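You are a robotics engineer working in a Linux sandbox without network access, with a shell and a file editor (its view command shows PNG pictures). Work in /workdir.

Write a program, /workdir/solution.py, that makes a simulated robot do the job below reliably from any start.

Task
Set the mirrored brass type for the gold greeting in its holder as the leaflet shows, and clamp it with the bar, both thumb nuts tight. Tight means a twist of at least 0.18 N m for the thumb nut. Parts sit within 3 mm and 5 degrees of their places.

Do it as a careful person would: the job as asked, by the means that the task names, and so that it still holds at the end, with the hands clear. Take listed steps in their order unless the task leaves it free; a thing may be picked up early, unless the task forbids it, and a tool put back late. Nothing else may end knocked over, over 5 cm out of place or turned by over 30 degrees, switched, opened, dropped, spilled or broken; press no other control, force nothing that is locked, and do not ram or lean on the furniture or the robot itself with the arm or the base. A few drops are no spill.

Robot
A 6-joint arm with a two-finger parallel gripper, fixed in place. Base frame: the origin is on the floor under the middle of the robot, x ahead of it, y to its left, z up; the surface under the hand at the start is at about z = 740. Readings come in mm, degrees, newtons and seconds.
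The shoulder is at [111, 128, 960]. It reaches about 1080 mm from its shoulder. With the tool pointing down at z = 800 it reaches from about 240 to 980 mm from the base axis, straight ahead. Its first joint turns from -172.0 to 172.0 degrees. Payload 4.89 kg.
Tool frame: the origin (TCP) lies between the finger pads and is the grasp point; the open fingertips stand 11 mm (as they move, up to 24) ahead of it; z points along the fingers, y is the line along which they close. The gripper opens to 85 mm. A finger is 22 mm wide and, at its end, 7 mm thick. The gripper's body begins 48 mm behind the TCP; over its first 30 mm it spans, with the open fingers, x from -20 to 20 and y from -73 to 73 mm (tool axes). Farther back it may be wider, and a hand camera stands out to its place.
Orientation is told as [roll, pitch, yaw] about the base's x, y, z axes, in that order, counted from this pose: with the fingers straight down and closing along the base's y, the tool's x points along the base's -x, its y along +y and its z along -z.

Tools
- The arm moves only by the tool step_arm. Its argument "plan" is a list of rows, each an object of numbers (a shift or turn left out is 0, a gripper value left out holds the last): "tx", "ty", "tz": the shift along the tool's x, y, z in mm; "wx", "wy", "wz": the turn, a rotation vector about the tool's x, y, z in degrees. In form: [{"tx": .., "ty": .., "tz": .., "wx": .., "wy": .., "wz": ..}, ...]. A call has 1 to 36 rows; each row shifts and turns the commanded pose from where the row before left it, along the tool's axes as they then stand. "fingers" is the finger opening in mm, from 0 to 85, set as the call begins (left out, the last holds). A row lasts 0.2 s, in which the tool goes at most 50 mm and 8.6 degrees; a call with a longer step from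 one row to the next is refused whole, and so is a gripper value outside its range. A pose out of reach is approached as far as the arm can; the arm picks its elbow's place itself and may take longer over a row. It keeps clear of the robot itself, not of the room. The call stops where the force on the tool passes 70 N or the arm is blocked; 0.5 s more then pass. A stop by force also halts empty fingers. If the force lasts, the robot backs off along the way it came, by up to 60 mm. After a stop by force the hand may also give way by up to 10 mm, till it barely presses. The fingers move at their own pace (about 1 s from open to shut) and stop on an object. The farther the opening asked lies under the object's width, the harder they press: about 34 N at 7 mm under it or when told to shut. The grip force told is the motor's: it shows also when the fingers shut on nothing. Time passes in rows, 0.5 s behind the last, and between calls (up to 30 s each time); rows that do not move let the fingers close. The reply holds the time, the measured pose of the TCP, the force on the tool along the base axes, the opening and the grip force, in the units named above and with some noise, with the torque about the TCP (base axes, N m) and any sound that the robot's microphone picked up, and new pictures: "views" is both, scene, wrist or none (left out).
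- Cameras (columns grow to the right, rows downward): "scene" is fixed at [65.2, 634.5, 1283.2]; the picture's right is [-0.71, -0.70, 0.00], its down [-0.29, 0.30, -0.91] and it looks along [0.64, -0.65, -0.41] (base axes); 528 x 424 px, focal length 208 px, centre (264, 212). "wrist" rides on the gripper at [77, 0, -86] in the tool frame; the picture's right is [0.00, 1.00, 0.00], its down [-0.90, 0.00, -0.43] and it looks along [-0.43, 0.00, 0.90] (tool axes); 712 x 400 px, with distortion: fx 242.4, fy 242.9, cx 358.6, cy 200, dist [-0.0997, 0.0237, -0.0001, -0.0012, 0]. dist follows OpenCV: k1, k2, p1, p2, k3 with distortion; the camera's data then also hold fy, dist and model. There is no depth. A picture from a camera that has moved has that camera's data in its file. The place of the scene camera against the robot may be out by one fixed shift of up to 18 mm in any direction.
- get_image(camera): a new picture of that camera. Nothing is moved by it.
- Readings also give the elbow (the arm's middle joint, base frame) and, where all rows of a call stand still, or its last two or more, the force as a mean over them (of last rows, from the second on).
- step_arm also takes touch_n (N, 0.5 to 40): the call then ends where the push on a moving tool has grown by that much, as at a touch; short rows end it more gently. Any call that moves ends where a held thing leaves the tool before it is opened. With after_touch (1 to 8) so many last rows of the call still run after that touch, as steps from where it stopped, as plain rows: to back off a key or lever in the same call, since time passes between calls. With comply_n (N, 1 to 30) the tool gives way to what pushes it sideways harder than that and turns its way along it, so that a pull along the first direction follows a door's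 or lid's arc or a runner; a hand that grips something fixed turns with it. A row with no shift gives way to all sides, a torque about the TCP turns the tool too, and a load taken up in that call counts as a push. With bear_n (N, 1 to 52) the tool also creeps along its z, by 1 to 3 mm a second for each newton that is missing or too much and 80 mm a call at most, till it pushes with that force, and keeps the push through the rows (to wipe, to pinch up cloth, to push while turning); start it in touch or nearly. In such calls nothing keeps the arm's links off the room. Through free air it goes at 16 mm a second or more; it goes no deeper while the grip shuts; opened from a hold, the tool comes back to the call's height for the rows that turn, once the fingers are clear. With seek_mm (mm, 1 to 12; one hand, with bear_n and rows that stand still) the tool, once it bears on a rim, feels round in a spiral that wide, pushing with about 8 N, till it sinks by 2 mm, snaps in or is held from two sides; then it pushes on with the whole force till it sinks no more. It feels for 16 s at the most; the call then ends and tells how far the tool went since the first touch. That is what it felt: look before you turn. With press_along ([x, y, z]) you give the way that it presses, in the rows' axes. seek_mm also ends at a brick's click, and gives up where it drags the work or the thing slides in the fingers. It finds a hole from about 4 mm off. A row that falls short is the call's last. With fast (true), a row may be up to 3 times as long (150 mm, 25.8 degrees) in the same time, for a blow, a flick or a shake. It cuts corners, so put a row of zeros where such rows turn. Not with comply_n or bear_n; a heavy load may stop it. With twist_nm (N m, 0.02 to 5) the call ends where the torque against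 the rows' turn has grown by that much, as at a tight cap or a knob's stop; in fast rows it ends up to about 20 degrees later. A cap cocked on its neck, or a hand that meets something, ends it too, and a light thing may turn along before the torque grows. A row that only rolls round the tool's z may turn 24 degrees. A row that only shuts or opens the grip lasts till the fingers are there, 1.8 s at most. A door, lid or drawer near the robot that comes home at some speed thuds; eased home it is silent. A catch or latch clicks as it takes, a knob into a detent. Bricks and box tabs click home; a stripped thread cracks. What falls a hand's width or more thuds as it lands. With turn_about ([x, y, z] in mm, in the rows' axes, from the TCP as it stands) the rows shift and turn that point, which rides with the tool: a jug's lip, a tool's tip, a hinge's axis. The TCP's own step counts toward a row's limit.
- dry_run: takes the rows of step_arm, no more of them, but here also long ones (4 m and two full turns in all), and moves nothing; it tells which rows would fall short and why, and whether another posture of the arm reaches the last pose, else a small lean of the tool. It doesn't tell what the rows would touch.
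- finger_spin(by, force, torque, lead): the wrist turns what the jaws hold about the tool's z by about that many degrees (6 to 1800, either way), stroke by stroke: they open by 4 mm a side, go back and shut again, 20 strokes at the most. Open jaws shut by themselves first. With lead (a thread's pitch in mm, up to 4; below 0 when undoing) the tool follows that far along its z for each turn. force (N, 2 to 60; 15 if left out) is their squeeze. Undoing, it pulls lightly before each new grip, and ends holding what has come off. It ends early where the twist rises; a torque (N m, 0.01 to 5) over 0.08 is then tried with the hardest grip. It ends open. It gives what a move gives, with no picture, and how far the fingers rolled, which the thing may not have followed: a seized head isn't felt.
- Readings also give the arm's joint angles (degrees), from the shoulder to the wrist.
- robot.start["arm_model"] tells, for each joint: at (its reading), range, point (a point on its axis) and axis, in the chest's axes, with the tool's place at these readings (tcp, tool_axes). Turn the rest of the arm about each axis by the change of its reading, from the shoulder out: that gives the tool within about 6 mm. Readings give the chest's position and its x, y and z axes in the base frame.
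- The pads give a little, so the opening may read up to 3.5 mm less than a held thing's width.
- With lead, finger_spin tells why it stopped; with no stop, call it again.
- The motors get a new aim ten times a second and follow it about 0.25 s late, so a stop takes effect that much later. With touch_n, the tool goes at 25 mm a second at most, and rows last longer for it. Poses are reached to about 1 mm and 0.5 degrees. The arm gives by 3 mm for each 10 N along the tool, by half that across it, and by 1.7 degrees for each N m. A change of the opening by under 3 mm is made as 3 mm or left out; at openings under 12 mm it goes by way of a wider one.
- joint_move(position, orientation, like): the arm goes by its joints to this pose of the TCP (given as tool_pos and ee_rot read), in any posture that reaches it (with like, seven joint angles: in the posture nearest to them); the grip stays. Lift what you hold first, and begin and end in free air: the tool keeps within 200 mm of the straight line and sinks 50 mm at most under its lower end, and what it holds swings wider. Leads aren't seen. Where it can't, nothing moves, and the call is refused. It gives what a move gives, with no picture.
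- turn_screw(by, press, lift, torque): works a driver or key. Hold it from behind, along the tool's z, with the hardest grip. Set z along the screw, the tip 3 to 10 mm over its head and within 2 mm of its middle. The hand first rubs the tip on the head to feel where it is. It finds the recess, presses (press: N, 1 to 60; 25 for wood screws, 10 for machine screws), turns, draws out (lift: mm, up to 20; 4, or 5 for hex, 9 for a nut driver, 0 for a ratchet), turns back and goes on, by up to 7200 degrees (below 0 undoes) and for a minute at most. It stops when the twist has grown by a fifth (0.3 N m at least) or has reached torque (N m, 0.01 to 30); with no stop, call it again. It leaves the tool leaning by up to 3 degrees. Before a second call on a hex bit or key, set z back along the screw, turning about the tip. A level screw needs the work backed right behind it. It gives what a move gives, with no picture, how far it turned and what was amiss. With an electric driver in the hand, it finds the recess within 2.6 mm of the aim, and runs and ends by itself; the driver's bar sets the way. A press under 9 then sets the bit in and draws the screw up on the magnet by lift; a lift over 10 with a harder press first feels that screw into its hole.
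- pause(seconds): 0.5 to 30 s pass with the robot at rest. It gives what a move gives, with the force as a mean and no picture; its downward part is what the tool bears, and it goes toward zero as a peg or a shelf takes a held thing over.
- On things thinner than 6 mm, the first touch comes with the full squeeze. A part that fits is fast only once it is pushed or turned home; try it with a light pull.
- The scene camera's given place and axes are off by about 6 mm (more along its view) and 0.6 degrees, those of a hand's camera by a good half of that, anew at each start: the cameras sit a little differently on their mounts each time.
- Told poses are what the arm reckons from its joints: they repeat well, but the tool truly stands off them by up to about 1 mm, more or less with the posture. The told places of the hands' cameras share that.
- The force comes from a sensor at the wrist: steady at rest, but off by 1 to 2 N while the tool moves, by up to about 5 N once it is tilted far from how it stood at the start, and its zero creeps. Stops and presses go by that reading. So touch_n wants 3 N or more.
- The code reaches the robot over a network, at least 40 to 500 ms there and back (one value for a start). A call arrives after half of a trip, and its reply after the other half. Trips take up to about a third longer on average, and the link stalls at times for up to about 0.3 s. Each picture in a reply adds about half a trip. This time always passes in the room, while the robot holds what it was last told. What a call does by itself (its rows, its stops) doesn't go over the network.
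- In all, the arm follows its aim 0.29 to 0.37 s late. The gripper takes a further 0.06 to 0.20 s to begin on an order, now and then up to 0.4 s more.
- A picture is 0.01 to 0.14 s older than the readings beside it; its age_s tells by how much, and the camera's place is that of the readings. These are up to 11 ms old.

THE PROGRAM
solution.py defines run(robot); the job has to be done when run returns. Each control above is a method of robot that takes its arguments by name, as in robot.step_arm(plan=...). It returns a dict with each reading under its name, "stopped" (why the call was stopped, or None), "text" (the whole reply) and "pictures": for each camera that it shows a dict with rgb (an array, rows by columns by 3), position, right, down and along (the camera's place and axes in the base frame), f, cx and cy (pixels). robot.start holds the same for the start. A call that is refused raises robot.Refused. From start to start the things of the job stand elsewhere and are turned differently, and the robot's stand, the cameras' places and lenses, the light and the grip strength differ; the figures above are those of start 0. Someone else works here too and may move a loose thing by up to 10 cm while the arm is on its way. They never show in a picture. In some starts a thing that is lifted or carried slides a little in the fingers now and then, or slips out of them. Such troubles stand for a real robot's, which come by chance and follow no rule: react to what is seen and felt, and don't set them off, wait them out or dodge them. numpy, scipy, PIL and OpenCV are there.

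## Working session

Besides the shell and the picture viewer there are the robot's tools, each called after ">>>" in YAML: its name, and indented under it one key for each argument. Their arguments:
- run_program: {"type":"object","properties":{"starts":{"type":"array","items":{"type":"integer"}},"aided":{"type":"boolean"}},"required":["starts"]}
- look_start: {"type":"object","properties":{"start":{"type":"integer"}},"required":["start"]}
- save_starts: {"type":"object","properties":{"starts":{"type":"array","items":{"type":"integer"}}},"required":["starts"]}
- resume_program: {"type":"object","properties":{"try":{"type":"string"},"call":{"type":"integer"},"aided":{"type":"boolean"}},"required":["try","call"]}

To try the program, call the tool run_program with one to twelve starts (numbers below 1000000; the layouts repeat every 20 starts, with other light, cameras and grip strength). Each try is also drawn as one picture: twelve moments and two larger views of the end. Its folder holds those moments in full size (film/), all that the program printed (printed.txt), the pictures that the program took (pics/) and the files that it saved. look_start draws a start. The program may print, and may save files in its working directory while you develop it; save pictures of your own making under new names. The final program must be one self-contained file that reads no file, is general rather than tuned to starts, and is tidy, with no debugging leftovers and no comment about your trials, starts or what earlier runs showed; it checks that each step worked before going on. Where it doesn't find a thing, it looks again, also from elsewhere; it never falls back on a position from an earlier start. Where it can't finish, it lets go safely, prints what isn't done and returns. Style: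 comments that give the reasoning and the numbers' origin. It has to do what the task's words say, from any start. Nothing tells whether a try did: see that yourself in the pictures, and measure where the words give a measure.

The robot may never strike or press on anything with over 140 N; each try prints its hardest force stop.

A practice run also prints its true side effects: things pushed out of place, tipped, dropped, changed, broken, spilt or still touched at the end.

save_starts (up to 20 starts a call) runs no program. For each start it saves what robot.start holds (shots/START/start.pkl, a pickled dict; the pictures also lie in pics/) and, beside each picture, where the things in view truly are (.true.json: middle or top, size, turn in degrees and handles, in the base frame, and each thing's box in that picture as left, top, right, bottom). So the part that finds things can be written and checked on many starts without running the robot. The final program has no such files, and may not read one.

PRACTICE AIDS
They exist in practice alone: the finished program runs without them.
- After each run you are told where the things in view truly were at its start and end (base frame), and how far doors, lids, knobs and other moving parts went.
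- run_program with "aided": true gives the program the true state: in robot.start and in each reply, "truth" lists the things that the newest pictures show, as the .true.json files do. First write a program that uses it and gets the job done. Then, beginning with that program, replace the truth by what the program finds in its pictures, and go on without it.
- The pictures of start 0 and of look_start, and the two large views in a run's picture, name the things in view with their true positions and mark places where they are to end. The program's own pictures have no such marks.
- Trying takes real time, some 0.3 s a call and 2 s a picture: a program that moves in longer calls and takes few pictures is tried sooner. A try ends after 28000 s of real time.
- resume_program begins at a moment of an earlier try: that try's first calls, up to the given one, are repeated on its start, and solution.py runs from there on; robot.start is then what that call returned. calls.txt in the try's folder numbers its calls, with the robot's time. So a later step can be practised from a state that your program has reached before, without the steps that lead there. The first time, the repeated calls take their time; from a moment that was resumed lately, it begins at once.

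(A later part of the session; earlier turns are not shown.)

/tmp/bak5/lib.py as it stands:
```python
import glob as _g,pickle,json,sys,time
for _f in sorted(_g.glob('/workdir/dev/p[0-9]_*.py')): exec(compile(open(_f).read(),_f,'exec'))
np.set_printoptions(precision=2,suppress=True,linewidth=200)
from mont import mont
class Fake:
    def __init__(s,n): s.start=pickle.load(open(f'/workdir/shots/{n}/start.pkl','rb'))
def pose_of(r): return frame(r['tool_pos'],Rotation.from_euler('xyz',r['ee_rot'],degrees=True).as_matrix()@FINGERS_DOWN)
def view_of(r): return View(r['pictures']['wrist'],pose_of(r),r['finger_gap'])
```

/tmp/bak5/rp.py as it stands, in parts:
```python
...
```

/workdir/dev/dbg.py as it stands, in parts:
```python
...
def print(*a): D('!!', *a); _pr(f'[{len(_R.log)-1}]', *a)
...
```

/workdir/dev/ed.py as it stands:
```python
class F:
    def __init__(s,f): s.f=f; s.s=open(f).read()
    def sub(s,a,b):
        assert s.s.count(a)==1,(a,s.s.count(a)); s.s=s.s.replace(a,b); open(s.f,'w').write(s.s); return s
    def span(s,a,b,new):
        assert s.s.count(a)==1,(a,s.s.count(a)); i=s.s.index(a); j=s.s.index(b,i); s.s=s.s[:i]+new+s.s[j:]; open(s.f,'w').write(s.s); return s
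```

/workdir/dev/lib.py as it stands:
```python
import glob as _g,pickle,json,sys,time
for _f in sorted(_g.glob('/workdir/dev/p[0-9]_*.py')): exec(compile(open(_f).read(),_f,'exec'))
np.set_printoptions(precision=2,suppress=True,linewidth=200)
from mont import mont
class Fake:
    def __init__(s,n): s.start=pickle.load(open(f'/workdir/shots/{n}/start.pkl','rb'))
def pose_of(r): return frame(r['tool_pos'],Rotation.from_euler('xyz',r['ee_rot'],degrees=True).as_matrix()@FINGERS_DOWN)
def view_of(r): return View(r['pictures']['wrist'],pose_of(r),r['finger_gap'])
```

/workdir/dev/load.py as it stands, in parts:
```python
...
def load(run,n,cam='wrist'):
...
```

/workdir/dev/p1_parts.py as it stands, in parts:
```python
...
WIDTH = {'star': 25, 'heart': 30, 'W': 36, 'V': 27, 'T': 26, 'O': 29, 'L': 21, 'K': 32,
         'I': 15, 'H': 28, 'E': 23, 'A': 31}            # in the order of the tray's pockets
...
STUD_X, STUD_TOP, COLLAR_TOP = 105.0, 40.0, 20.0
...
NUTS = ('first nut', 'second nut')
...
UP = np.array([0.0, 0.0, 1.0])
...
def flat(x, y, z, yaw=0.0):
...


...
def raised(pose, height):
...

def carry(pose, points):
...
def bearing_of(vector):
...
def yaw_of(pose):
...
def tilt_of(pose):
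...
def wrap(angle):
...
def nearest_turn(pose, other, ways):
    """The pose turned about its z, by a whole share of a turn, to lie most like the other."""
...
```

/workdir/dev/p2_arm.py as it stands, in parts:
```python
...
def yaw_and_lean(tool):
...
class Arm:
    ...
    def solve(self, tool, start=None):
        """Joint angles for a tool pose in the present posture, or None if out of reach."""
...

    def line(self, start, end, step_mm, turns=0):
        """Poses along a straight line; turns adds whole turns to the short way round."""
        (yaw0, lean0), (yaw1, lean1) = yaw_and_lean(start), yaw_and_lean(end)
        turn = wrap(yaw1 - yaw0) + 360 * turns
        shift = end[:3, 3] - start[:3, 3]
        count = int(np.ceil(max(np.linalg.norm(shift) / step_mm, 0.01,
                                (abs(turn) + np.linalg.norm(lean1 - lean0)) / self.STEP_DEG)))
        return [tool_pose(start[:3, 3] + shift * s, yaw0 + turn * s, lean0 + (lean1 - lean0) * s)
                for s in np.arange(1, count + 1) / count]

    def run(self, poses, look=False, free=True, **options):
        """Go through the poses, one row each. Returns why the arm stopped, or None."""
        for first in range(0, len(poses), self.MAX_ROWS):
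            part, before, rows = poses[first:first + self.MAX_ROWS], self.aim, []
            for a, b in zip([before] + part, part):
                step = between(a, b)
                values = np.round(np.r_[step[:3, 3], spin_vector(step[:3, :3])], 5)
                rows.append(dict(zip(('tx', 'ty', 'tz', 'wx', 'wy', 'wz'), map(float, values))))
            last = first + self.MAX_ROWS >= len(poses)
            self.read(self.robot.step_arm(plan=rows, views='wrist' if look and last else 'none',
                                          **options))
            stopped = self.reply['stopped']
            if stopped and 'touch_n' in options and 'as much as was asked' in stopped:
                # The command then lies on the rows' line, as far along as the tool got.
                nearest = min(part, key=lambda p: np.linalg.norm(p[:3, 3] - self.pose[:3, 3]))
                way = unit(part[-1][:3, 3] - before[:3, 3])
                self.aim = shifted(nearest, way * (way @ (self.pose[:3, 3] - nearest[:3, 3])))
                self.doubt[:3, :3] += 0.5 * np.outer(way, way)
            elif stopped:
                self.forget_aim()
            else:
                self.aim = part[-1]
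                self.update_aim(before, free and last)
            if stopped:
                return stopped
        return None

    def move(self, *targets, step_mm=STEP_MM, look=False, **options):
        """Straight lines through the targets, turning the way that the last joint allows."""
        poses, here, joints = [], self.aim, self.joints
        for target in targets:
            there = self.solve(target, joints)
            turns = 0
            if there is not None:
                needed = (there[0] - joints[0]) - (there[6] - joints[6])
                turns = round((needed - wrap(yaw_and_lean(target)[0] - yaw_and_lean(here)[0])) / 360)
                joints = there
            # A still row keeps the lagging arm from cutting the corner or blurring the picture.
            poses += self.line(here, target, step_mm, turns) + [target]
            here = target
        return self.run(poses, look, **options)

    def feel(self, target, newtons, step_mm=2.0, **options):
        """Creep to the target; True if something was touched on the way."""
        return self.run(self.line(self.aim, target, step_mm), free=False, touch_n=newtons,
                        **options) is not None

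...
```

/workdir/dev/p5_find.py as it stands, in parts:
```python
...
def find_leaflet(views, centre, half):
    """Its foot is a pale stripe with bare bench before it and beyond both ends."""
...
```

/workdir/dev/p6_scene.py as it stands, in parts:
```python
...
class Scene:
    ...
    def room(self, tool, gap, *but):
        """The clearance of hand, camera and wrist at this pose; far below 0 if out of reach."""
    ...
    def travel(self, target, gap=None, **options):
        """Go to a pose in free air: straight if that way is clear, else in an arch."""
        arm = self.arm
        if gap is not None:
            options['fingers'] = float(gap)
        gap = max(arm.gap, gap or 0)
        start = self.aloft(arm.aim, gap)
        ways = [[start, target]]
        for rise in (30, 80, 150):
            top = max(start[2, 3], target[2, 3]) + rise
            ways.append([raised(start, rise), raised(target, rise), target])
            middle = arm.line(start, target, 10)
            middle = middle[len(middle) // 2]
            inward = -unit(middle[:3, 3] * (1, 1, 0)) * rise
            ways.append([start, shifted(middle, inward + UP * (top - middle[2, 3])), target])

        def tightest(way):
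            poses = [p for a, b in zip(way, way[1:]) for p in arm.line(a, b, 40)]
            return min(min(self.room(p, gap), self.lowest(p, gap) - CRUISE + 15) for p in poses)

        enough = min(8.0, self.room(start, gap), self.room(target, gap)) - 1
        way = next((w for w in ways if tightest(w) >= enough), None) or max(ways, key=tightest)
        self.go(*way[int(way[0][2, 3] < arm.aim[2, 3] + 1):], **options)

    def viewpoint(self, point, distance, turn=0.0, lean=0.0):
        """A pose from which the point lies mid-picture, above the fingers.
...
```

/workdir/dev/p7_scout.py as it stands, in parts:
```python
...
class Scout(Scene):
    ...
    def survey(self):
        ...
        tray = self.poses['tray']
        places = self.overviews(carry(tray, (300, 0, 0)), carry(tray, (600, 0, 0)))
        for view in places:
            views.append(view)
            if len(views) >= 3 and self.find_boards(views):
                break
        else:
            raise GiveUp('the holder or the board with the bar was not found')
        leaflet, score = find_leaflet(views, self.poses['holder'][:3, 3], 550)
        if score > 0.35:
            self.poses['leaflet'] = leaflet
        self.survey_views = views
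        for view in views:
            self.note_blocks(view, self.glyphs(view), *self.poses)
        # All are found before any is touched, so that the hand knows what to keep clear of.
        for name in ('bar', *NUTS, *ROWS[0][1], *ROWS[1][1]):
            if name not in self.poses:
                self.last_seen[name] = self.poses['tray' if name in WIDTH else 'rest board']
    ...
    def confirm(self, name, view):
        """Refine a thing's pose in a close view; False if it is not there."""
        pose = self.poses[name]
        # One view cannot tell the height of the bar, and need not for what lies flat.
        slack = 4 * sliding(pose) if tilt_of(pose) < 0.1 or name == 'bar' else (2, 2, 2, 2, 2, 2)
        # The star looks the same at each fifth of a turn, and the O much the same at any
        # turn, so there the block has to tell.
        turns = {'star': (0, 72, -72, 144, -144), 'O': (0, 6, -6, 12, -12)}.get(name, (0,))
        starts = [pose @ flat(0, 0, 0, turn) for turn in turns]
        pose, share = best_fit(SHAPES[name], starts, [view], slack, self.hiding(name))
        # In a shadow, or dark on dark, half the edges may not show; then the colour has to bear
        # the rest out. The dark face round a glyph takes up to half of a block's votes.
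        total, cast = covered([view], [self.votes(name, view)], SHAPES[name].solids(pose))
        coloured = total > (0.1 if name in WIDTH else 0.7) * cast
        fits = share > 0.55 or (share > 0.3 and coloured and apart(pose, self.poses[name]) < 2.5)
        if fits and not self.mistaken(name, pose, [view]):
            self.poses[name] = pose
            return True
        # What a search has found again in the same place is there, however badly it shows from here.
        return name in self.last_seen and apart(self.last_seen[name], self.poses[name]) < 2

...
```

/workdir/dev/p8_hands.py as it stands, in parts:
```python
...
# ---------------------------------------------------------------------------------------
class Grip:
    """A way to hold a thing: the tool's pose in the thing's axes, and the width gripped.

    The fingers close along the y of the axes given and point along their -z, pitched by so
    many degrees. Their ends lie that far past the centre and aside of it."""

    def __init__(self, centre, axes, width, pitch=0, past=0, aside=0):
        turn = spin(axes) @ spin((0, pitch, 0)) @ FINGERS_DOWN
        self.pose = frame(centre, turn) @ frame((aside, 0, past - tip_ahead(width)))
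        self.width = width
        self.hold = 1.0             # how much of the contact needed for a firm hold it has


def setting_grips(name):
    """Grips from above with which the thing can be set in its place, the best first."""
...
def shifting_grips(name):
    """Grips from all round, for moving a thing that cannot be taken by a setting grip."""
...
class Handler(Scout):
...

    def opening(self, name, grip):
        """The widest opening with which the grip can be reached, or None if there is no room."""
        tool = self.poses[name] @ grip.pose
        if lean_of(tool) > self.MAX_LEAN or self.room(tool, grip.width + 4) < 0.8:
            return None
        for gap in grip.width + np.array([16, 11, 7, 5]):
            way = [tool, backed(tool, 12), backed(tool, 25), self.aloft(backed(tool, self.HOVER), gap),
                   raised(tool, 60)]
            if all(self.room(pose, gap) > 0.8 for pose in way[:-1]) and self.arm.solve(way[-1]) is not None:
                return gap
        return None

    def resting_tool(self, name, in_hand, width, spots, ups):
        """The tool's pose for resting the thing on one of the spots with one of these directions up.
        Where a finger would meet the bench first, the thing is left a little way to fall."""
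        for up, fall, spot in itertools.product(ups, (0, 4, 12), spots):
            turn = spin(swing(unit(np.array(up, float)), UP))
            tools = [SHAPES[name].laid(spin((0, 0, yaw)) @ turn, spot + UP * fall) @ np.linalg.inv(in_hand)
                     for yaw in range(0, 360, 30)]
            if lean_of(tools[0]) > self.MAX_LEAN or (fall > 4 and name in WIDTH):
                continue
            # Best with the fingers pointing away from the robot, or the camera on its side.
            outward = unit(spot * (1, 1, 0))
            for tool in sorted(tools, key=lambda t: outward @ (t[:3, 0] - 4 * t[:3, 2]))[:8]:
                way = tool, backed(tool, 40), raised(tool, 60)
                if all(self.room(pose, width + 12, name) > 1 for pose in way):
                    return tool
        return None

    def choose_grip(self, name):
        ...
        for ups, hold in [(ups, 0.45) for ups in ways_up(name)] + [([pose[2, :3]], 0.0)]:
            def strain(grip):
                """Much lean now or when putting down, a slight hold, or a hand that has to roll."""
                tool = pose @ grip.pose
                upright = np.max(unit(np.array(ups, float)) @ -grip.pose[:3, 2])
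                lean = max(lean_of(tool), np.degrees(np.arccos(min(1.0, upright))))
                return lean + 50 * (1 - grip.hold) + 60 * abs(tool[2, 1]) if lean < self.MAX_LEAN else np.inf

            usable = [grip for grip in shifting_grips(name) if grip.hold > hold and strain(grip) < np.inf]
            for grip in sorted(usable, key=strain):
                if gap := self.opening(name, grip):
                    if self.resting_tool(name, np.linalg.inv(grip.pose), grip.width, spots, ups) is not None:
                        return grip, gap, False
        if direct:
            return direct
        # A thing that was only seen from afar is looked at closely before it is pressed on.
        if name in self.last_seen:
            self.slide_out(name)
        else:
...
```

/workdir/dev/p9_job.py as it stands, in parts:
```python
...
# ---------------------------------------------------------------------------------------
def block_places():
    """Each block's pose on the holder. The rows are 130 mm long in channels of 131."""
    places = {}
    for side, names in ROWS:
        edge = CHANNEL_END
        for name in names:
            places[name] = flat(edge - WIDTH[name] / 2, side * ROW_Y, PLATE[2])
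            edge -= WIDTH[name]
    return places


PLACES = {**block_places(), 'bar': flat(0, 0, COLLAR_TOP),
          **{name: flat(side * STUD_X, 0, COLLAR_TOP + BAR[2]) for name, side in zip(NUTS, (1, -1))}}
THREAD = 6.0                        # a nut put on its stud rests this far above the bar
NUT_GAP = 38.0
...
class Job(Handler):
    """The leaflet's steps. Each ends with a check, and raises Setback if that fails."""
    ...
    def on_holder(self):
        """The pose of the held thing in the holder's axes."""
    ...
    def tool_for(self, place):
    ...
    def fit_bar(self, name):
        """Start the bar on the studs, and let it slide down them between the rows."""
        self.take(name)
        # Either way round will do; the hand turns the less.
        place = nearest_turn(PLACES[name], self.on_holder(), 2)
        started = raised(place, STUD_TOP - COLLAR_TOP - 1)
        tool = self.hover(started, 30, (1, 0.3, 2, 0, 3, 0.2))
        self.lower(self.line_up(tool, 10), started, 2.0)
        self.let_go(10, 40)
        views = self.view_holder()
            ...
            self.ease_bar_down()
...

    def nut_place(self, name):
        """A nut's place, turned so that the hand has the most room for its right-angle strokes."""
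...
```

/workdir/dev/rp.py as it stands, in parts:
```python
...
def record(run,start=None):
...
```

```bash
cd /workdir/runs/049_start320 && cat log.txt | cut -c1-200; ls pics | tr '\n' ' '; cd /workdir/dev; cat w6.py; cat r.py | head -40
```

```text
[9]    fit find_boards ['holder'] [1.  0.6 0.  0.  0.  0.2] 0.87
[9]    fit find_boards ['rest board'] [-0.7 -1.3  0.   0.   0.  -1. ] 0.71
[9] search bar t 32.30
[9] examine bar [876.7  50.7 764. ] t 32.30
[12]    find_pose [874.   50.8 758.7] tilt 0.45 yaw 43.79 share 0.98 vote 0.7927218
[12]    fit examine bar [-0.  0.  4.  0. -0. -0.] 0.98
[12]    fit examine ['bar'] [ 0.  0.  0. -0. -0.  0.] 0.98
[12] search first nut t 54.00
[12] examine first nut [882. 136. 758.] t 54.00
[15]    find_pose [884.8 135.  745.2] tilt 20.95 yaw 52.58 share 0.88 vote 0.95827746
[15]    fit examine ['first nut'] [ 0.1  2.3  0.  -0.  -0.  -0.2] 0.54
[15] search second nut t 73.10
[15] examine second nut [1030.5   70.8  758. ] t 73.10
[18]    find_pose [1031.7   69.5  747.1] tilt 34.75 yaw 134.27 share 0.91 vote 0.9313748
[18]    fit examine ['second nut'] [ 0.1  0.7  0.  -0.   0.   0.1] 0.35
[18] set_block star 0 t 92.00
[18]   grip [-1.   0.  37.8] lean 0.00 44.00 True at [510.  229.9 740. ]
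[19]    fit confirm star [ -0.   -0.8   0.    0.    0.  -73.1] 0.78
[19]   grip [-1.   0.  37.8] lean 0.00 44.00 True at [509.3 229.5 740. ]
[20]    fit confirm star [-0.8  0.2  0.   0.   0.   0.3] 0.76
[26]    fit hover star [ 0.3  0.1 -0.2 -0.1  0.1  0.1] 0.85
[26]    fit follow_holder  [-0.8 -1.1 -0.7  0.   0.   0.3] 1.00
[26] !! Cannot go on: dev stop
[26] !! The hand could not be brought clear: dev stop
[26] !! Not done: star not in place, W not in place, I not in place, T not in place, H not in place, L not in place, O not in place, V not in place, E not in place, heart not in place, bar not in plac
000_scene.json 000_scene.png 000_wrist.json 000_wrist.png 001_wrist.json 001_wrist.png 002_wrist.json 002_wrist.png 004_wrist.json 004_wrist.png 005_wrist.json 005_wrist.png 007_wrist.json 007_wrist.png 008_wrist.json 008_wrist.png 010_wrist.json 010_wrist.png 011_wrist.json 011_wrist.png 013_wrist.json 013_wrist.png 014_wrist.json 014_wrist.png 016_wrist.json 016_wrist.png 017_wrist.json 017_wrist.png 019_wrist.json 019_wrist.png 021_wrist.json 021_wrist.png 022_wrist.json 022_wrist.png 024_wrist.json 024_wrist.png 026_wrist.json 026_wrist.png 027_wrist.json 027_wrist.png 029_wrist.json 029_wrist.png 031_wrist.json 031_wrist.png 039_wrist.json 039_wrist.png # w6.py RUN START NAME CALL [CALL..]: redo examine() on the three views after that call
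from rp import *
def job_at(run,start,call):
    A=pickle.load(open(rundir(run,start)+'/states.pkl','rb')); S=A[max(k for k in A if isinstance(k,int) and k<=call)]
    log=record(run,start)
    class R: pass
    R.start=dict(A['start'],**log[0][2]); R.start.setdefault('pictures',{}); j=Job(R)
    for k in ('poses','last_seen','done','held','in_hand','bench'): setattr(j,k,copy.deepcopy(S[k]))
    j.arm.mount=S['mount']
    def obj(c,d):
        o=c.__new__(c); o.__dict__.update(d); return o
    j.survey_views=[obj(View,dict(v,tones=obj(Tones,v['tones']))) for v in A['views']]
    j.arm.read(log[call][2]); j.arm.forget_aim()
    return j,log
def redo(run,start,name,call,spot=None):
    j,log=job_at(run,start,call); it=iter(i for i in range(call+1,len(log)) if 'wrist' in (log[i][2].get('pictures') or {}))
    def look(*a):
        j.arm.read(log[next(it)][2]); return [j.snap()]
    j.look=look; j.poses.pop(name,None); j.last_seen.setdefault(name,j.poses['holder']); j.held=None
    L=[l for l in open(rundir(run,start)+'/log.txt') if l.startswith(f'[{call}] examine')][0]
    spot=np.array(L.split('[')[2].split(']')[0].split(),float)
    out=[]; fp=find_pose
    def spy(*a):
        r=fp(*a); out.append(r); return r
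    globals()['find_pose']=spy; Job.examine.__globals__['find_pose']=spy
    try: ok=j.examine(name,spot)
    finally: globals()['find_pose']=fp; Job.examine.__globals__['find_pose']=fp
    return ok,out[-1] if out else None,j.poses.get(name)
if __name__=='__main__':
  for c in sys.argv[4:]:
    ok,r,p=redo(int(sys.argv[1]),int(sys.argv[2]),sys.argv[3],int(c))
    print(c,ok,r[0][:3,3],'tilt %.1f yaw %.1f share %.2f vote %.2f'%(tilt_of(r[0]),yaw_of(r[0]),r[1],r[2]),p is not None and p[:3,3])
from dims import *
par=pickle.load(open('cal7.pkl','rb')); h=np.array([par[f'h{i}'] for i in range(8)])
# vertical cuts through the holder
def cut(c,o,ex,ey,u0,u1,v0,v1,s):
    u,v=np.meshgrid(u0+(np.arange(int((u1-u0)*s))+.5)/s,v1-(np.arange(int((v1-v0)*s))+.5)/s)
    m=c.proj(o+u[...,None]*ex+v[...,None]*ey).astype(np.float32)
    im=cv2.convertScaleAbs(cv2.remap(c.rgb,m[...,0],m[...,1],cv2.INTER_CUBIC)[:,:,::-1],alpha=1.6)
    for a in np.arange(np.ceil(u0/2)*2,u1,2):
        for b in np.arange(np.ceil(v0/2)*2,v1,2): cv2.circle(im,(int((a-u0)*s),int((v1-b)*s)),1 if (a%10 or b%10) else 3,(0,0,255),-1)
    return im
R=Rz(par['yaw']); o=np.array([par['x'],par['y'],740]); Z=np.array([0,0,1.])
if __name__=='__main__':
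  c=corr(Cam(load(5,22)),h); c2=corr(Cam(load(5,7)),h);c3=corr(Cam(load(5,39)),h)
  mont([cut(c,o-72*R[:,0],R[:,1],Z,-60,60,0,30,10),cut(c,o-105*R[:,0],R[:,1],Z,-60,60,10,45,10),cut(c3,np.array([735,-14,761.]),Rz(-4)[:,0],Rz(-4)[:,1],-60,60,-25,25,10)],1)
```

```bash
cd /workdir/dev; cat cl.py; python3 cl.py 49 320 18 26; python3 - <<'E'
from rp import *
log=record(49,320)
print(log[0][2]['arm_model']['range'])
for i in range(18,27): print(i, log[i][2]['joint angles'], log[i][2]['ee_rot'], log[i][2]['stopped'])
print(log[26][2]['text'])
E
```

```text
from rp import *
log=record(int(sys.argv[1]),int(sys.argv[2]))
for i in range(int(sys.argv[3]),min(int(sys.argv[4])+1,len(log))):
    r=log[i][2]; k=log[i][1]
    print(i,*[f'{a}={b}' for a,b in k.items() if a not in('plan','views')],len(k.get('plan',[])),r['t'],*r['tool_pos'],'|',*r['ee_rot'],'|',*r['force'],'|',r['finger_gap'],(r['stopped'] or '')[11:45])
18 14 92.0 995.4 78.4 871.2 | -15.6 2.6 103.1 | -0.1 -0.7 0.2 | 85.1 
19 fingers=44.0 13 98.1 510.0 231.9 827.9 | -0.1 0.1 120.7 | 0.5 -0.2 0.0 | 44.4 
20 fingers=44.0 11 101.8 510.5 231.2 828.0 | -0.1 0.1 47.8 | -0.2 0.0 0.4 | 44.4 
21 fingers=44.0 4 104.2 510.9 230.9 800.1 | -0.1 0.1 47.9 | -0.3 -0.1 0.2 | 44.4 
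22 touch_n=6 6 106.3 511.0 231.0 777.9 | -0.1 0.1 47.9 | -0.1 -0.1 0.5 | 44.4 
23 fingers=0.0 5 108.6 511.0 231.0 777.9 | -0.1 0.1 47.9 | -0.2 -0.3 0.8 | 27.9 
24 3 110.1 510.7 230.8 789.6 | -0.1 0.1 47.9 | 0.0 0.0 -2.1 | 27.9 
25 5 112.0 510.8 231.0 837.4 | -0.1 0.1 47.9 | -0.6 0.1 -2.2 | 27.9 
26 20 116.6 709.1 220.7 837.3 | 0.2 0.3 -177.2 | -0.7 0.0 -1.7 | 27.9 
[[-170.0, 170.0], [-95.0, 112.0], [0.0, 0.0], [2.0, 164.0], [-66.0, 273.0], [-170.0, 170.0], [-175.0, 175.0]]
18 [-4.0, 63.7, 0.0, 36.8, 116.1, 87.9, -107.1] [-15.6, 2.6, 103.1] None
19 [12.0, 17.8, 0.0, 121.1, 139.0, 90.1, -108.7] [-0.1, 0.1, 120.7] None
20 [11.9, 17.8, 0.0, 120.9, 138.7, 90.1, -36.0] [-0.1, 0.1, 47.8] None
21 [11.8, 21.2, 0.0, 122.0, 143.2, 90.1, -36.0] [-0.1, 0.1, 47.9] None
22 [11.8, 24.1, 0.0, 122.6, 146.8, 90.1, -36.0] [-0.1, 0.1, 47.9] None
23 [11.8, 24.1, 0.0, 122.6, 146.7, 90.1, -36.1] [-0.1, 0.1, 47.9] None
24 [11.8, 22.6, 0.0, 122.4, 145.0, 90.1, -36.1] [-0.1, 0.1, 47.9] None
25 [11.9, 16.7, 0.0, 120.5, 137.2, 90.1, -36.0] [-0.1, 0.1, 47.9] None
26 [7.6, 36.1, 0.0, 88.9, 125.2, 90.3, -175.2] [0.2, 0.3, -177.2] None
t: 116.6
tool_pos: [709.1, 220.7, 837.3]
ee_rot: [0.2, 0.3, -177.2]
force: [-0.7, 0.0, -1.7]
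moment: [0.0, -0.12, -0.01]
finger_gap: 27.9
gripper_force: 25.6
joint angles: [7.6, 36.1, 0.0, 88.9, 125.2, 90.3, -175.2]
elbow: [306.9, 40.0, 1302.9]
out of reach, approached as far as the arm can: row 18 (row 18: joint 6 at its end (1 is at the shoulder); short by 8.0 mm and 6.0 degrees)
joints allow a turn about the tool's z of: [350.0, 0.0]
chest position: [0.0, 0.1, 960.0]
chest axes: [[1.0, 0.0, 0.0], [0.0, 1.0, 0.0], [0.0, 0.0, 1.0]]
```

```bash
cd /workdir/dev; ls /workdir /workdir/start0/pics; ls /workdir/looks 2>/dev/null | head
```

```text
/workdir:
__pycache__
dev
pics
runs
shots
solution.py
start0

/workdir/start0/pics:
000_scene.json
000_scene.png
000_wrist.json
000_wrist.png
```

View /workdir/runs/048_start313/film.png

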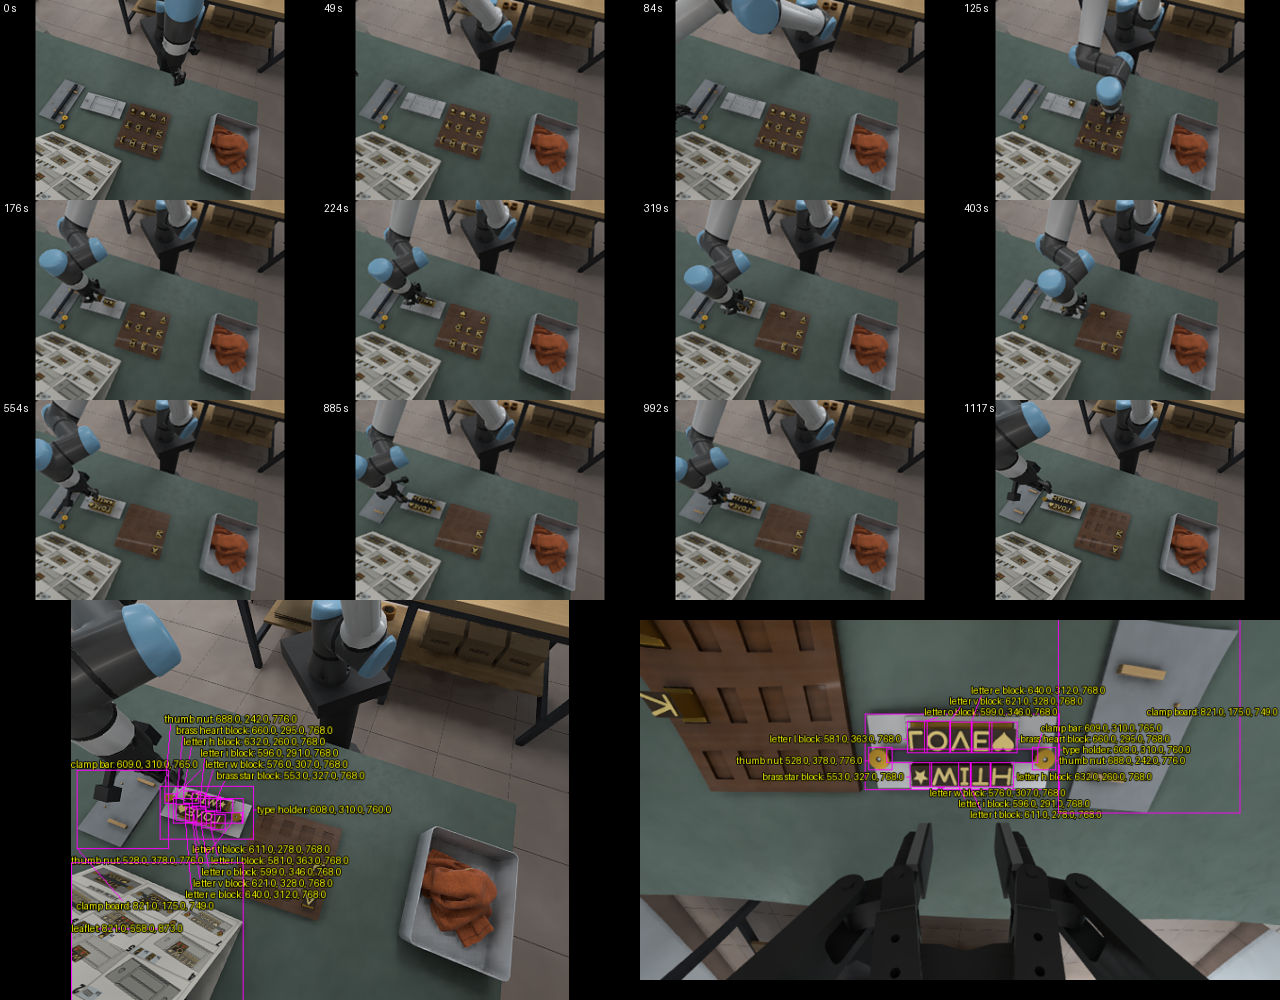

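```bash
cd /workdir/dev; ls ../shots | head -30 | tr '\n' ' '; python3 -c "
import json,glob
f=sorted(glob.glob('../shots/0/pics/*.true.json'))
for x in f[:1]:
    d=json.load(open(x)); print(x); print(json.dumps(d)[:1800])
"
```

```text
0 1 10 11 12 13 14 15 16 17 18 19 2 3 4 5 6 7 8 9 ../shots/0/pics/000_scene.true.json
{"time_s": 0.0, "things": [{"name": "type holder", "centre": [686.0, 180.0, 760.0], "size": [250.0, 104.0, 40.0], "yaw": 17.0, "tilt": 0, "foot_top_z": [740.0, 780.0], "box": [205, 234, 265, 262]}, {"name": "brass star block", "centre": [510.0, 228.0, 756.0], "size": [25.0, 40.0, 32.0], "yaw": -132.0, "tilt": 0, "foot_top_z": [740.0, 772.0], "box": [251, 263, 258, 276]}, {"name": "letter w block", "centre": [441.0, 377.0, 763.0], "size": [36.0, 40.0, 32.0], "yaw": -45.0, "tilt": 0, "foot_top_z": [747.0, 779.0], "box": [227, 292, 242, 309]}, {"name": "letter i block", "centre": [434.0, 304.0, 756.0], "size": [15.0, 40.0, 32.0], "yaw": 43.0, "tilt": 0, "foot_top_z": [740.0, 772.0], "box": [251, 284, 256, 299]}, {"name": "letter t block", "centre": [583.0, 350.0, 763.0], "size": [26.0, 40.0, 32.0], "yaw": -45.0, "tilt": 0, "foot_top_z": [747.0, 779.0], "box": [209, 268, 222, 279]}, {"name": "letter h block", "centre": [599.0, 450.0, 763.0], "size": [28.0, 40.0, 32.0], "yaw": -45.0, "tilt": 0, "foot_top_z": [747.0, 779.0], "box": [180, 280, 195, 293]}, {"name": "letter l block", "centre": [499.0, 435.0, 763.0], "size": [21.0, 40.0, 32.0], "yaw": -45.0, "tilt": 0, "foot_top_z": [747.0, 779.0], "box": [201, 295, 215, 307]}, {"name": "letter o block", "centre": [541.0, 392.0, 763.0], "size": [29.0, 40.0, 32.0], "yaw": -45.0, "tilt": 0, "foot_top_z": [747.0, 779.0], "box": [205, 280, 219, 293]}, {"name": "letter v block", "centre": [398.0, 419.0, 763.0], "size":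 [27.0, 40.0, 32.0], "yaw": -45.0, "tilt": 0, "foot_top_z": [747.0, 779.0], "box": [224, 310, 240, 326]}, {"name": "letter e block", "centre": [556.0, 493.0, 763.0], "size": [23.0, 40.0, 32.0], "yaw": -45.0, "tilt": 0, "foot_top_z": [747.0, 779.0], "box": [173, 295, 189, 308]}, {"name": "brass heart block", "centre": [48
```

```bash
cd /workdir/dev && python3 - <<'E'
from ed import F
f=F('p2_arm.py')
f.sub('''    def line(self, start, end, step_mm, turns=0):
''','''    def turns_to(self, tool):
        """Whether the pose is in reach with 15 degrees to spare at the last joint, which
        falls a little short of a whole turn."""
        joints = self.solve(tool)
        return joints is not None and abs(joints[6]) < self.model['range'][6][1] - 15

    def line(self, start, end, step_mm, turns=0):
''')
f.span('''    def move(self, *targets, step_mm=STEP_MM''','''    def feel(self''','''    def move(self, *targets, step_mm=STEP_MM, look=False, **options):
        return self.run(self.path(self.aim, targets, step_mm), look, **options)

''')
f.sub('''    def run(self, poses, look=False''','''    def path(self, here, targets, step_mm):
        """Straight lines through the targets, turning the way that the last joint allows."""
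        poses, joints = [], self.joints
        for target in targets:
            there = self.solve(target, joints)
            turns = 0
            if there is not None:
                needed = (there[0] - joints[0]) - (there[6] - joints[6])
                turns = round((needed - wrap(yaw_and_lean(target)[0] - yaw_and_lean(here)[0])) / 360)
                joints = there
            # A still row keeps the lagging arm from cutting the corner or blurring the picture.
            poses += self.line(here, target, step_mm, turns) + [target]
            here = target
        return poses

    def run(self, poses, look=False''')
f=F('p6_scene.py')
f.sub('''            middle = arm.line(start, target, 10)
''','''            middle = arm.path(start, [target], 10)
''')
f.sub('''            poses = [p for a, b in zip(way, way[1:]) for p in arm.line(a, b, 40)]
''','''            poses = arm.path(start, way, 40)
''')
f=F('p9_job.py')
i=f.s.index('def block_places():'); j=f.s.index('THREAD = 6.0')
places=f.s[i:j]
f.sub(places,'')
f.sub('''        # Either way round will do; the hand turns the less.
        place = nearest_turn(PLACES[name], self.on_holder(), 2)
''','''        # Either way round will do: the nearer, if the wrist turns that far.
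        place = nearest_turn(PLACES[name], self.on_holder(), 2)
        if not self.arm.turns_to(self.tool_for(place)):
            place = place @ flat(0, 0, 0, 180)
''')
f=F('p8_hands.py')
f.sub('''class Grip:
''',places.rstrip('\n')+'''


class Grip:
''')
f.sub('''    def opening(self, name, grip):
''','''    def usable_grips(self, name):
        """The setting grips, but for one with which a block could not be turned to its place."""
        place = self.poses['holder'] @ PLACES[name]
        return [grip for grip in setting_grips(name)
                if name not in WIDTH or self.arm.turns_to(place @ grip.pose)]

    def opening(self, name, grip):
''')
f.sub('''        pose = self.poses[name]
        grips = setting_grips(name)
''','''        pose = self.poses[name]
        grips = self.usable_grips(name)
''')
f.sub('''        for up, fall, spot in itertools.product(ups, (0, 4, 12), spots):
''','''        grips = self.usable_grips(name)

        def handy(pose):
            return tilt_of(pose) > 1 or any(self.arm.turns_to(pose @ grip.pose) for grip in grips)

        for up, fall, spot in itertools.product(ups, (0, 4, 12), spots):
''')
f.sub('''                if all(self.room(pose, width + 12, name) > 1 for pose in way):
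''','''                if all(self.room(pose, width + 12, name) > 1 for pose in way) and handy(tool @ in_hand):
''')
f.sub('''            usable = [grip for grip in shifting_grips(name) if grip.hold > hold and strain(grip) < np.inf]
            for grip in sorted(usable, key=strain):
''','''            firm = [grip for grip in shifting_grips(name) if grip.hold > hold and strain(grip) < np.inf]
            for grip in sorted(firm, key=strain):
''')
f=F('p7_scout.py')
f.sub('''        leaflet, score = find_leaflet(views, self.poses['holder'][:3, 3], 550)
''','''        # With the rows begun at the end nearer the robot, the wrist works amid its range.
        holder = self.poses['holder']
        self.poses['holder'] = nearest_turn(holder, flat(0, 0, 0, bearing_of(-holder[:, 3])), 2)
        leaflet, score = find_leaflet(views, holder[:3, 3], 550)
''')
E
./mk.sh; cat lib.py rp.py | head -60; python3 - <<'E'
import pickle,glob,numpy as np
for s in range(20):
    d=pickle.load(open(f'/workdir/shots/{s}/start.pkl','rb')); m=d['arm_model']
    print(s, d['chest position'], np.round(m['point'][0]), np.round(m['point'][1]), m['range'][6], m['range'][0], np.round(d['chest axes'][0],2), d['joint angles'][0], d['joint angles'][6], d['ee_rot'])
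E
```

```text
2098 ../solution.py
import glob as _g,pickle,json,sys,time
for _f in sorted(_g.glob('/workdir/dev/p[0-9]_*.py')): exec(compile(open(_f).read(),_f,'exec'))
np.set_printoptions(precision=2,suppress=True,linewidth=200)
from mont import mont
class Fake:
    def __init__(s,n): s.start=pickle.load(open(f'/workdir/shots/{n}/start.pkl','rb'))
def pose_of(r): return frame(r['tool_pos'],Rotation.from_euler('xyz',r['ee_rot'],degrees=True).as_matrix()@FINGERS_DOWN)
def view_of(r): return View(r['pictures']['wrist'],pose_of(r),r['finger_gap'])
# replay helpers
from lib import *
import glob
def rundir(run,start=None):
    return sorted(glob.glob(f'/workdir/runs/{run:03d}_start{"*" if start is None else start}'))[0]
def record(run,start=None):
    log=pickle.load(open(rundir(run,start)+'/rec.pkl','rb'))
    for n,k,r in log:
        for p in (r.get('pictures') or {}).values(): p['rgb']=cv2.imdecode(p['rgb'],1)
    return log
class End(BaseException): pass
class Replay:
    class Refused(Exception): pass
    def __init__(s,log,stop=None): s.log=log; s.start=log[0][2]; s.i=0; s.stop=stop or len(log)-1
    def __getattr__(s,n):
        def g(**k):
            if s.i>=s.stop: raise End()
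            s.i+=1; assert s.log[s.i][0]==n,(s.i,n,s.log[s.i][0]); return s.log[s.i][2]
        return g
0 [-0.2, 0.0, 960.0] [60.  0.  0.] [111. 128.   0.] [-175.0, 175.0] [-170.0, 170.0] [1. 0. 0.] -21.6 -21.5 [0.0, 0.0, -0.1]
1 [-0.1, -0.1, 960.0] [60.  0.  0.] [130. 119.   0.] [-175.0, 175.0] [-170.0, 170.0] [1. 0. 0.] -30.6 -30.6 [0.0, 0.0, 0.0]
2 [0.0, -0.0, 960.0] [60.  0.  0.] [ -6. 121.   0.] [-175.0, 175.0] [-170.0, 170.0] [1. 0. 0.] 28.8 28.9 [0.0, 0.0, -0.1]
3 [-0.1, 0.0, 959.9] [60.  0.  0.] [149. 105.   0.] [-175.0, 175.0] [-170.0, 170.0] [1. 0. 0.] -40.2 -40.2 [0.0, 0.0, 0.0]
4 [0.0, -0.1, 960.1] [60.  0.  0.] [ 77. 137.   0.] [-175.0, 175.0] [-170.0, 170.0] [1. 0. 0.] -7.2 -7.3 [0.1, 0.1, 0.1]
5 [-0.1, -0.0, 960.1] [60.  0.  0.] [ 74. 137.   0.] [-175.0, 175.0] [-170.0, 170.0] [1. 0. 0.] -5.6 -5.8 [-0.1, 0.0, 0.1]
6 [-0.1, -0.0, 960.1] [60.  0.  0.] [ 73. 137.   0.] [-175.0, 175.0] [-170.0, 170.0] [1. 0. 0.] -5.2 -5.3 [0.0, 0.0, 0.1]
7 [0.0, -0.1, 960.2] [60.  0.  0.] [156. 100.   0.] [-175.0, 175.0] [-170.0, 170.0] [1. 0. 0.] -43.8 -43.6 [-0.1, 0.0, -0.1]
8 [-0.1, 0.1, 959.9] [60.  0.  0.] [ 48. 138.   0.] [-175.0, 175.0] [-170.0, 170.0] [ 1. -0.  0.] 5.1 5.2 [0.0, 0.0, -0.1]
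9 [0.1, 0.0, 959.8] [60.  0.  0.] [ 13. 130.   0.] [-175.0, 175.0] [-170.0, 170.0] [1. 0. 0.] 19.9 19.9 [0.0, 0.0, 0.0]
10 [0.0, 0.2, 960.1] [60.  0.  0.] [  8. 128.   0.] [-175.0, 175.0] [-170.0, 170.0] [ 1. -0.  0.] 21.9 22.0 [0.1, 0.0, 0.0]
11 [-0.1, 0.1, 959.9] [60.  0.  0.] [179.  70.   0.] [-175.0, 175.0] [-170.0, 170.0] [1. 0. 0.] -59.6 -59.5 [0.1, -0.1, 0.0]
12 [0.1, 0.0, 960.3] [60.  0.  0.] [194.  34.   0.] [-175.0, 175.0] [-170.0, 170.0] [1. 0. 0.] -75.9 -75.9 [0.0, 0.0, 0.0]
13 [-0.1, 0.0, 960.0] [60.  0.  0.] [ 30. 135.   0.] [-175.0, 175.0] [-170.0, 170.0] [1. 0. 0.] 12.5 12.5 [0.0, 0.0, 0.0]
14 [-0.0, 0.0, 960.0] [60.  0.  0.] [ 85. 136.   0.] [-175.0, 175.0] [-170.0, 170.0] [1. 0. 0.] -10.4 -10.4 [0.0, 0.1, 0.0]
15 [-0.1, 0.0, 960.0] [60.  0.  0.] [ 53. 138.   0.] [-175.0, 175.0] [-170.0, 170.0] [1. 0. 0.] 3.0 3.0 [0.3, 0.1, 0.1]
16 [0.0, 0.2, 960.0] [60.  0.  0.] [-58.  71.   0.] [-175.0, 175.0] [-170.0, 170.0] [1. 0. 0.] 59.1 59.1 [-0.1, 0.2, 0.1]
17 [-0.0, 0.0, 960.0] [60.  0.  0.] [ 51. 138.   0.] [-175.0, 175.0] [-170.0, 170.0] [1. 0. 0.] 3.6 3.5 [0.2, 0.1, 0.1]
18 [-0.1, -0.0, 959.9] [60.  0.  0.] [190.  46.   0.] [-175.0, 175.0] [-170.0, 170.0] [1. 0. 0.] -70.7 -70.7 [0.0, 0.0, 0.0]
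19 [0.1, -0.0, 960.0] [60.  0.  0.] [-36.  99.   0.] [-175.0, 175.0] [-170.0, 170.0] [1. 0. 0.] 44.3 44.3 [0.0, 0.0, 0.0]
```

>>> save_starts:
  starts: [600,601,602,603,604,605,606,607,608,609,610,611,612,613,614,615,616,617,618,619]

```text
shots/600: start.pkl, pics/000_scene.true.json, pics/000_wrist.true.json
shots/601: start.pkl, pics/000_scene.true.json, pics/000_wrist.true.json
shots/602: start.pkl, pics/000_scene.true.json, pics/000_wrist.true.json
shots/603: start.pkl, pics/000_scene.true.json, pics/000_wrist.true.json
shots/604: start.pkl, pics/000_scene.true.json, pics/000_wrist.true.json
shots/605: start.pkl, pics/000_scene.true.json, pics/000_wrist.true.json
shots/606: start.pkl, pics/000_scene.true.json, pics/000_wrist.true.json
shots/607: start.pkl, pics/000_scene.true.json, pics/000_wrist.true.json
shots/608: start.pkl, pics/000_scene.true.json, pics/000_wrist.true.json
shots/609: start.pkl, pics/000_scene.true.json, pics/000_wrist.true.json
shots/610: start.pkl, pics/000_scene.true.json, pics/000_wrist.true.json
shots/611: start.pkl, pics/000_scene.true.json, pics/000_wrist.true.json
shots/612: start.pkl, pics/000_scene.true.json, pics/000_wrist.true.json
shots/613: start.pkl, pics/000_scene.true.json, pics/000_wrist.true.json
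shots/614: start.pkl, pics/000_scene.true.json, pics/000_wrist.true.json
shots/615: start.pkl, pics/000_scene.true.json, pics/000_wrist.true.json
shots/616: start.pkl, pics/000_scene.true.json, pics/000_wrist.true.json
shots/617: start.pkl, pics/000_scene.true.json, pics/000_wrist.true.json
shots/618: start.pkl, pics/000_scene.true.json, pics/000_wrist.true.json
shots/619: start.pkl, pics/000_scene.true.json, pics/000_wrist.true.json
```

```bash
cd /workdir/dev && ls ../runs | grep -E "_start(0|20|100|220|200)$" | tr '\n' ' '; python3 - <<'E'
from rp import *
import os
for d in sorted(glob.glob('/workdir/runs/0*_start*')):
    s=int(d.split('start')[1]); run=int(os.path.basename(d)[:3])
    if s%20==0 and os.path.exists(d+'/rec.pkl') and run>=20:
        log=pickle.load(open(d+'/rec.pkl','rb'))
        j=np.array([r['joint angles'][6] for n,k,r in log]); oor=[i for i,(n,k,r) in enumerate(log) if 'out of reach' in r.get('text','')]
        print(os.path.basename(d),len(log),j.min(),j.max(),oor, np.round([r['joint angles'][6] for n,k,r in log if k.get('touch_n')==4.0][:12]))
print('--- all out-of-reach replies')
for d in sorted(glob.glob('/workdir/runs/0*_start*')):
    run=int(os.path.basename(d)[:3])
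    if os.path.exists(d+'/rec.pkl') and run>=33:
        log=pickle.load(open(d+'/rec.pkl','rb'))
        oor=[(i,r['text'].split('out of reach')[1].split('\n')[0][36:140]) for i,(n,k,r) in enumerate(log) if 'out of reach' in r.get('text','')]
        if oor: print(os.path.basename(d),oor[:4])
E
```

```text
009_start20 022_start0 037_start100 040_start220 022_start0 276 -175.0 169.8 [26] [170. 170. 170. 170. 169. 169. 169. 169. 168. 167. 167. 166.]
037_start100 325 -175.3 170.0 [26] [170. 170. 170. 169. 169. 169. 169. 166. 166. 166. 166. 165.]
040_start220 417 -175.2 170.1 [26, 415] [170. 169. 169. 168. 168. 168. 168. 166. 166. 166. 166. 166.]
049_start320 27 -175.2 92.5 [26] []
--- all out-of-reach replies
037_start100 [(26, 'row 18 (row 18: joint 6 at its end (1 is at the shoulder); short by 9.0 mm and 6.0 degrees)')]
038_start213 [(267, "row 13 (row 13: the arm would meet the robot's body; short by 28.0 mm and 4.0 degrees)")]
040_start217 [(107, "row 10 (row 10: the arm would meet the robot's body; short by 19.0 mm and 3.0 degrees)")]
040_start220 [(26, 'row 18 (row 18: joint 6 at its end (1 is at the shoulder); short by 8.0 mm and 6.0 degrees)'), (415, "row 1 (row 1: the arm would meet the robot's body; short by 4.0 mm and 1.0 degrees)")]
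049_start320 [(26, 'row 18 (row 18: joint 6 at its end (1 is at the shoulder); short by 8.0 mm and 6.0 degrees)')]
```

```bash
cd /workdir/dev && python3 - <<'E'
import json,glob
for base in (0,600):
  for s in range(base,base+20):
    T={}
    for f in glob.glob(f'/workdir/shots/{s}/pics/*.true.json'):
        for t in json.load(open(f))['things']: T[t['name']]=t
    h=T.get('type holder'); b=T.get('type board')
    print(s, h and (h['centre'][:2],h['yaw']), b and (b['centre'][:2],b['yaw']), len(T), end=' | ' if s%2==0 else '\n')
E
```

```text
0 ([686.0, 180.0], 17.0) None 13 | 1 ([666.0, 190.0], 35.0) None 13
2 ([682.0, 309.0], 75.0) ([480.0, 552.0], -45.0) 15 | 3 ([663.0, 270.0], -149.0) None 13
4 ([626.0, 293.0], 94.0) None 14 | 5 ([712.0, 275.0], 67.0) None 13
6 ([683.0, -271.0], 86.0) ([598.0, 29.0], -98.0) 16 | 7 ([613.0, -282.0], 23.0) ([570.0, -28.0], -92.0) 15
8 ([415.0, 552.0], -65.0) None 13 | 9 ([677.0, 328.0], -122.0) ([470.0, 577.0], -47.0) 14
10 ([317.0, 619.0], -45.0) None 14 | 11 ([618.0, -278.0], -3.0) ([591.0, -41.0], -86.0) 14
12 ([553.0, -430.0], 163.0) None 14 | 13 ([608.0, 310.0], -40.0) ([441.0, 541.0], -41.0) 14
14 ([557.0, -287.0], -2.0) None 15 | 15 ([582.0, -218.0], -26.0) None 15
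16 ([737.0, 303.0], 40.0) None 16 | 17 ([682.0, 314.0], -25.0) None 14
18 ([594.0, -308.0], 110.0) None 14 | 19 ([714.0, 191.0], -91.0) None 15
600 ([686.0, 180.0], 17.0) ([520.0, 414.0], -45.0) 16 | 601 ([666.0, 190.0], 35.0) ([521.0, 377.0], -55.0) 15
602 ([682.0, 309.0], 75.0) None 14 | 603 ([663.0, 270.0], -149.0) None 13
604 ([626.0, 293.0], 94.0) None 14 | 605 ([712.0, 275.0], 67.0) None 13
606 ([683.0, -271.0], 86.0) None 14 | 607 ([613.0, -282.0], 23.0) ([570.0, -28.0], -92.0) 15
608 ([415.0, 552.0], -65.0) ([125.0, 610.0], 0.0) 15 | 609 ([677.0, 328.0], -122.0) None 13
610 ([317.0, 619.0], -45.0) None 15 | 611 ([618.0, -278.0], -3.0) ([591.0, -41.0], -86.0) 15
612 ([553.0, -429.0], 163.0) ([607.0, -125.0], -97.0) 15 | 613 ([608.0, 310.0], -40.0) None 16
614 ([557.0, -288.0], -2.0) None 14 | 615 ([582.0, -219.0], -26.0) None 15
616 ([737.0, 303.0], 40.0) None 14 | 617 ([682.0, 314.0], -25.0) ([465.0, 515.0], -45.0) 15
618 ([594.0, -308.0], 110.0) ([593.0, -14.0], -98.0) 16 | 619 ([714.0, 191.0], -91.0) None 15
```

```bash
cd /workdir/dev && cat > w10.py <<'E'
# reach sweep: every layout, holder turned all round and shifted; checks planned poses for room and reach
from rp import *
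import os
L={}
for d in sorted(glob.glob('/workdir/runs/0*_start*')):
    s=int(d.split('start')[1])
    if os.path.exists(d+'/states.pkl') and int(os.path.basename(d)[:3])>=33:
        try: A=pickle.load(open(d+'/states.pkl','rb'))
        except Exception: continue
        ks=[k for k in A if isinstance(k,int)]
        if ks and not A[min(ks)]['done']: L[s%20]=(A[min(ks)],A['start'])
print(sorted(L))
rng=np.random.default_rng(int(sys.argv[1]))
for lay in sorted(L):
    S,st=L[lay]
    class R: pass
    R.start=dict(st,pictures={})
    bad=[]; low=[99,99,99]
    for yaw in np.arange(0,180,20)+rng.uniform(0,20):
        j=Job(R); j.poses=copy.deepcopy(S['poses']); h=j.poses['holder']
        h=flat(*h[:3,3],yaw); j.poses['holder']=h=nearest_turn(h, flat(0, 0, 0, bearing_of(-h[:, 3])), 2)
        for n in list(WIDTH)+['bar',*NUTS]: j.poses.pop(n,None)
        for n in block_places():
            g=j.usable_grips(n)
            if not g or abs(yaw_of(g[0].pose)-yaw_of(setting_grips(n)[0].pose))>1: bad.append((round(yaw),n,'grip')); continue
            for gg in g:
                t=h@PLACES[n]@gg.pose; r=min(j.room(t,32),j.room(raised(t,48),44)); low[0]=min(low[0],r)
                if r<0.3: bad.append((round(yaw),n,round(r,1)))
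            j.poses[n]=h@PLACES[n]; j.done.append(n)
        for gg in setting_grips('bar'):
            for half in (0,180):
                p=PLACES['bar']@flat(0,0,0,half)
                if not j.arm.turns_to(h@p@gg.pose): p=p@flat(0,0,0,180)
                t=h@raised(p,19)@gg.pose; r=min(j.room(t,19),j.room(raised(t,30),25)); low[1]=min(low[1],r)
                if r<0.3: bad.append((round(yaw),'bar',round(r,1)))
        j.poses['bar']=h@PLACES['bar']
        for n in NUTS:
            j.in_hand=np.linalg.inv(setting_grips(n)[0].pose); p=j.nut_place(n)
            r=min(j.room(j.tool_for(p@flat(0,0,0,a)),38,n) for a in (-90,-45,0,45,90)); low[2]=min(low[2],r)
            if r<0.3: bad.append((round(yaw),n,round(r,1)))
        middle = carry(h, UP * COLLAR_TOP); turn = (yaw_of(h) - bearing_of(middle)) % 180
        nv=sum(j.viewpoint(middle,230,wrap(turn+side)) is not None for side in (-90,90))
        if nv<2: bad.append((round(yaw),'views',nv))
    print(lay,np.round(low,1),bad[:8],flush=True)
E
time python3 w10.py 1
```

```text
[0, 1, 2, 3, 4, 5, 6, 7, 8, 9, 10, 11, 12, 13, 14, 15, 16, 17, 18, 19]
0 [2.5 2.1 3.6] []
1 [2.5 2.1 3.6] []
2 [2.5 2.1 3.6] []
3 [2.5 2.1 3.6] []
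4 [2.5 2.1 3.6] []
5 [2.5 2.1 3.6] []
6 [ -4.5   2.1 -15.2] [(17, 'H', -4.5), (17, 'second nut', -10.3), (157, 'second nut', -9.2), (177, 'second nut', -15.2)]
7 [2.5 2.1 3.6] []
8 [2.5 2.1 3.6] []
9 [2.5 2.1 3.6] []
10 [2.5 2.1 3.6] []
11 [2.5 2.1 3.6] []
12 [2.5 2.1 3.6] []
13 [2.5 2.1 3.6] []
14 [2.5 2.1 3.6] []
15 [2.5 2.1 3.6] []
16 [2.5 2.1 3.6] []
17 [2.5 2.1 3.6] []
18 [2.5 2.1 3.6] []
19 [2.5 2.1 3.6] []
real	5m45.364s
user	5m44.490s
sys	0m0.190s
```

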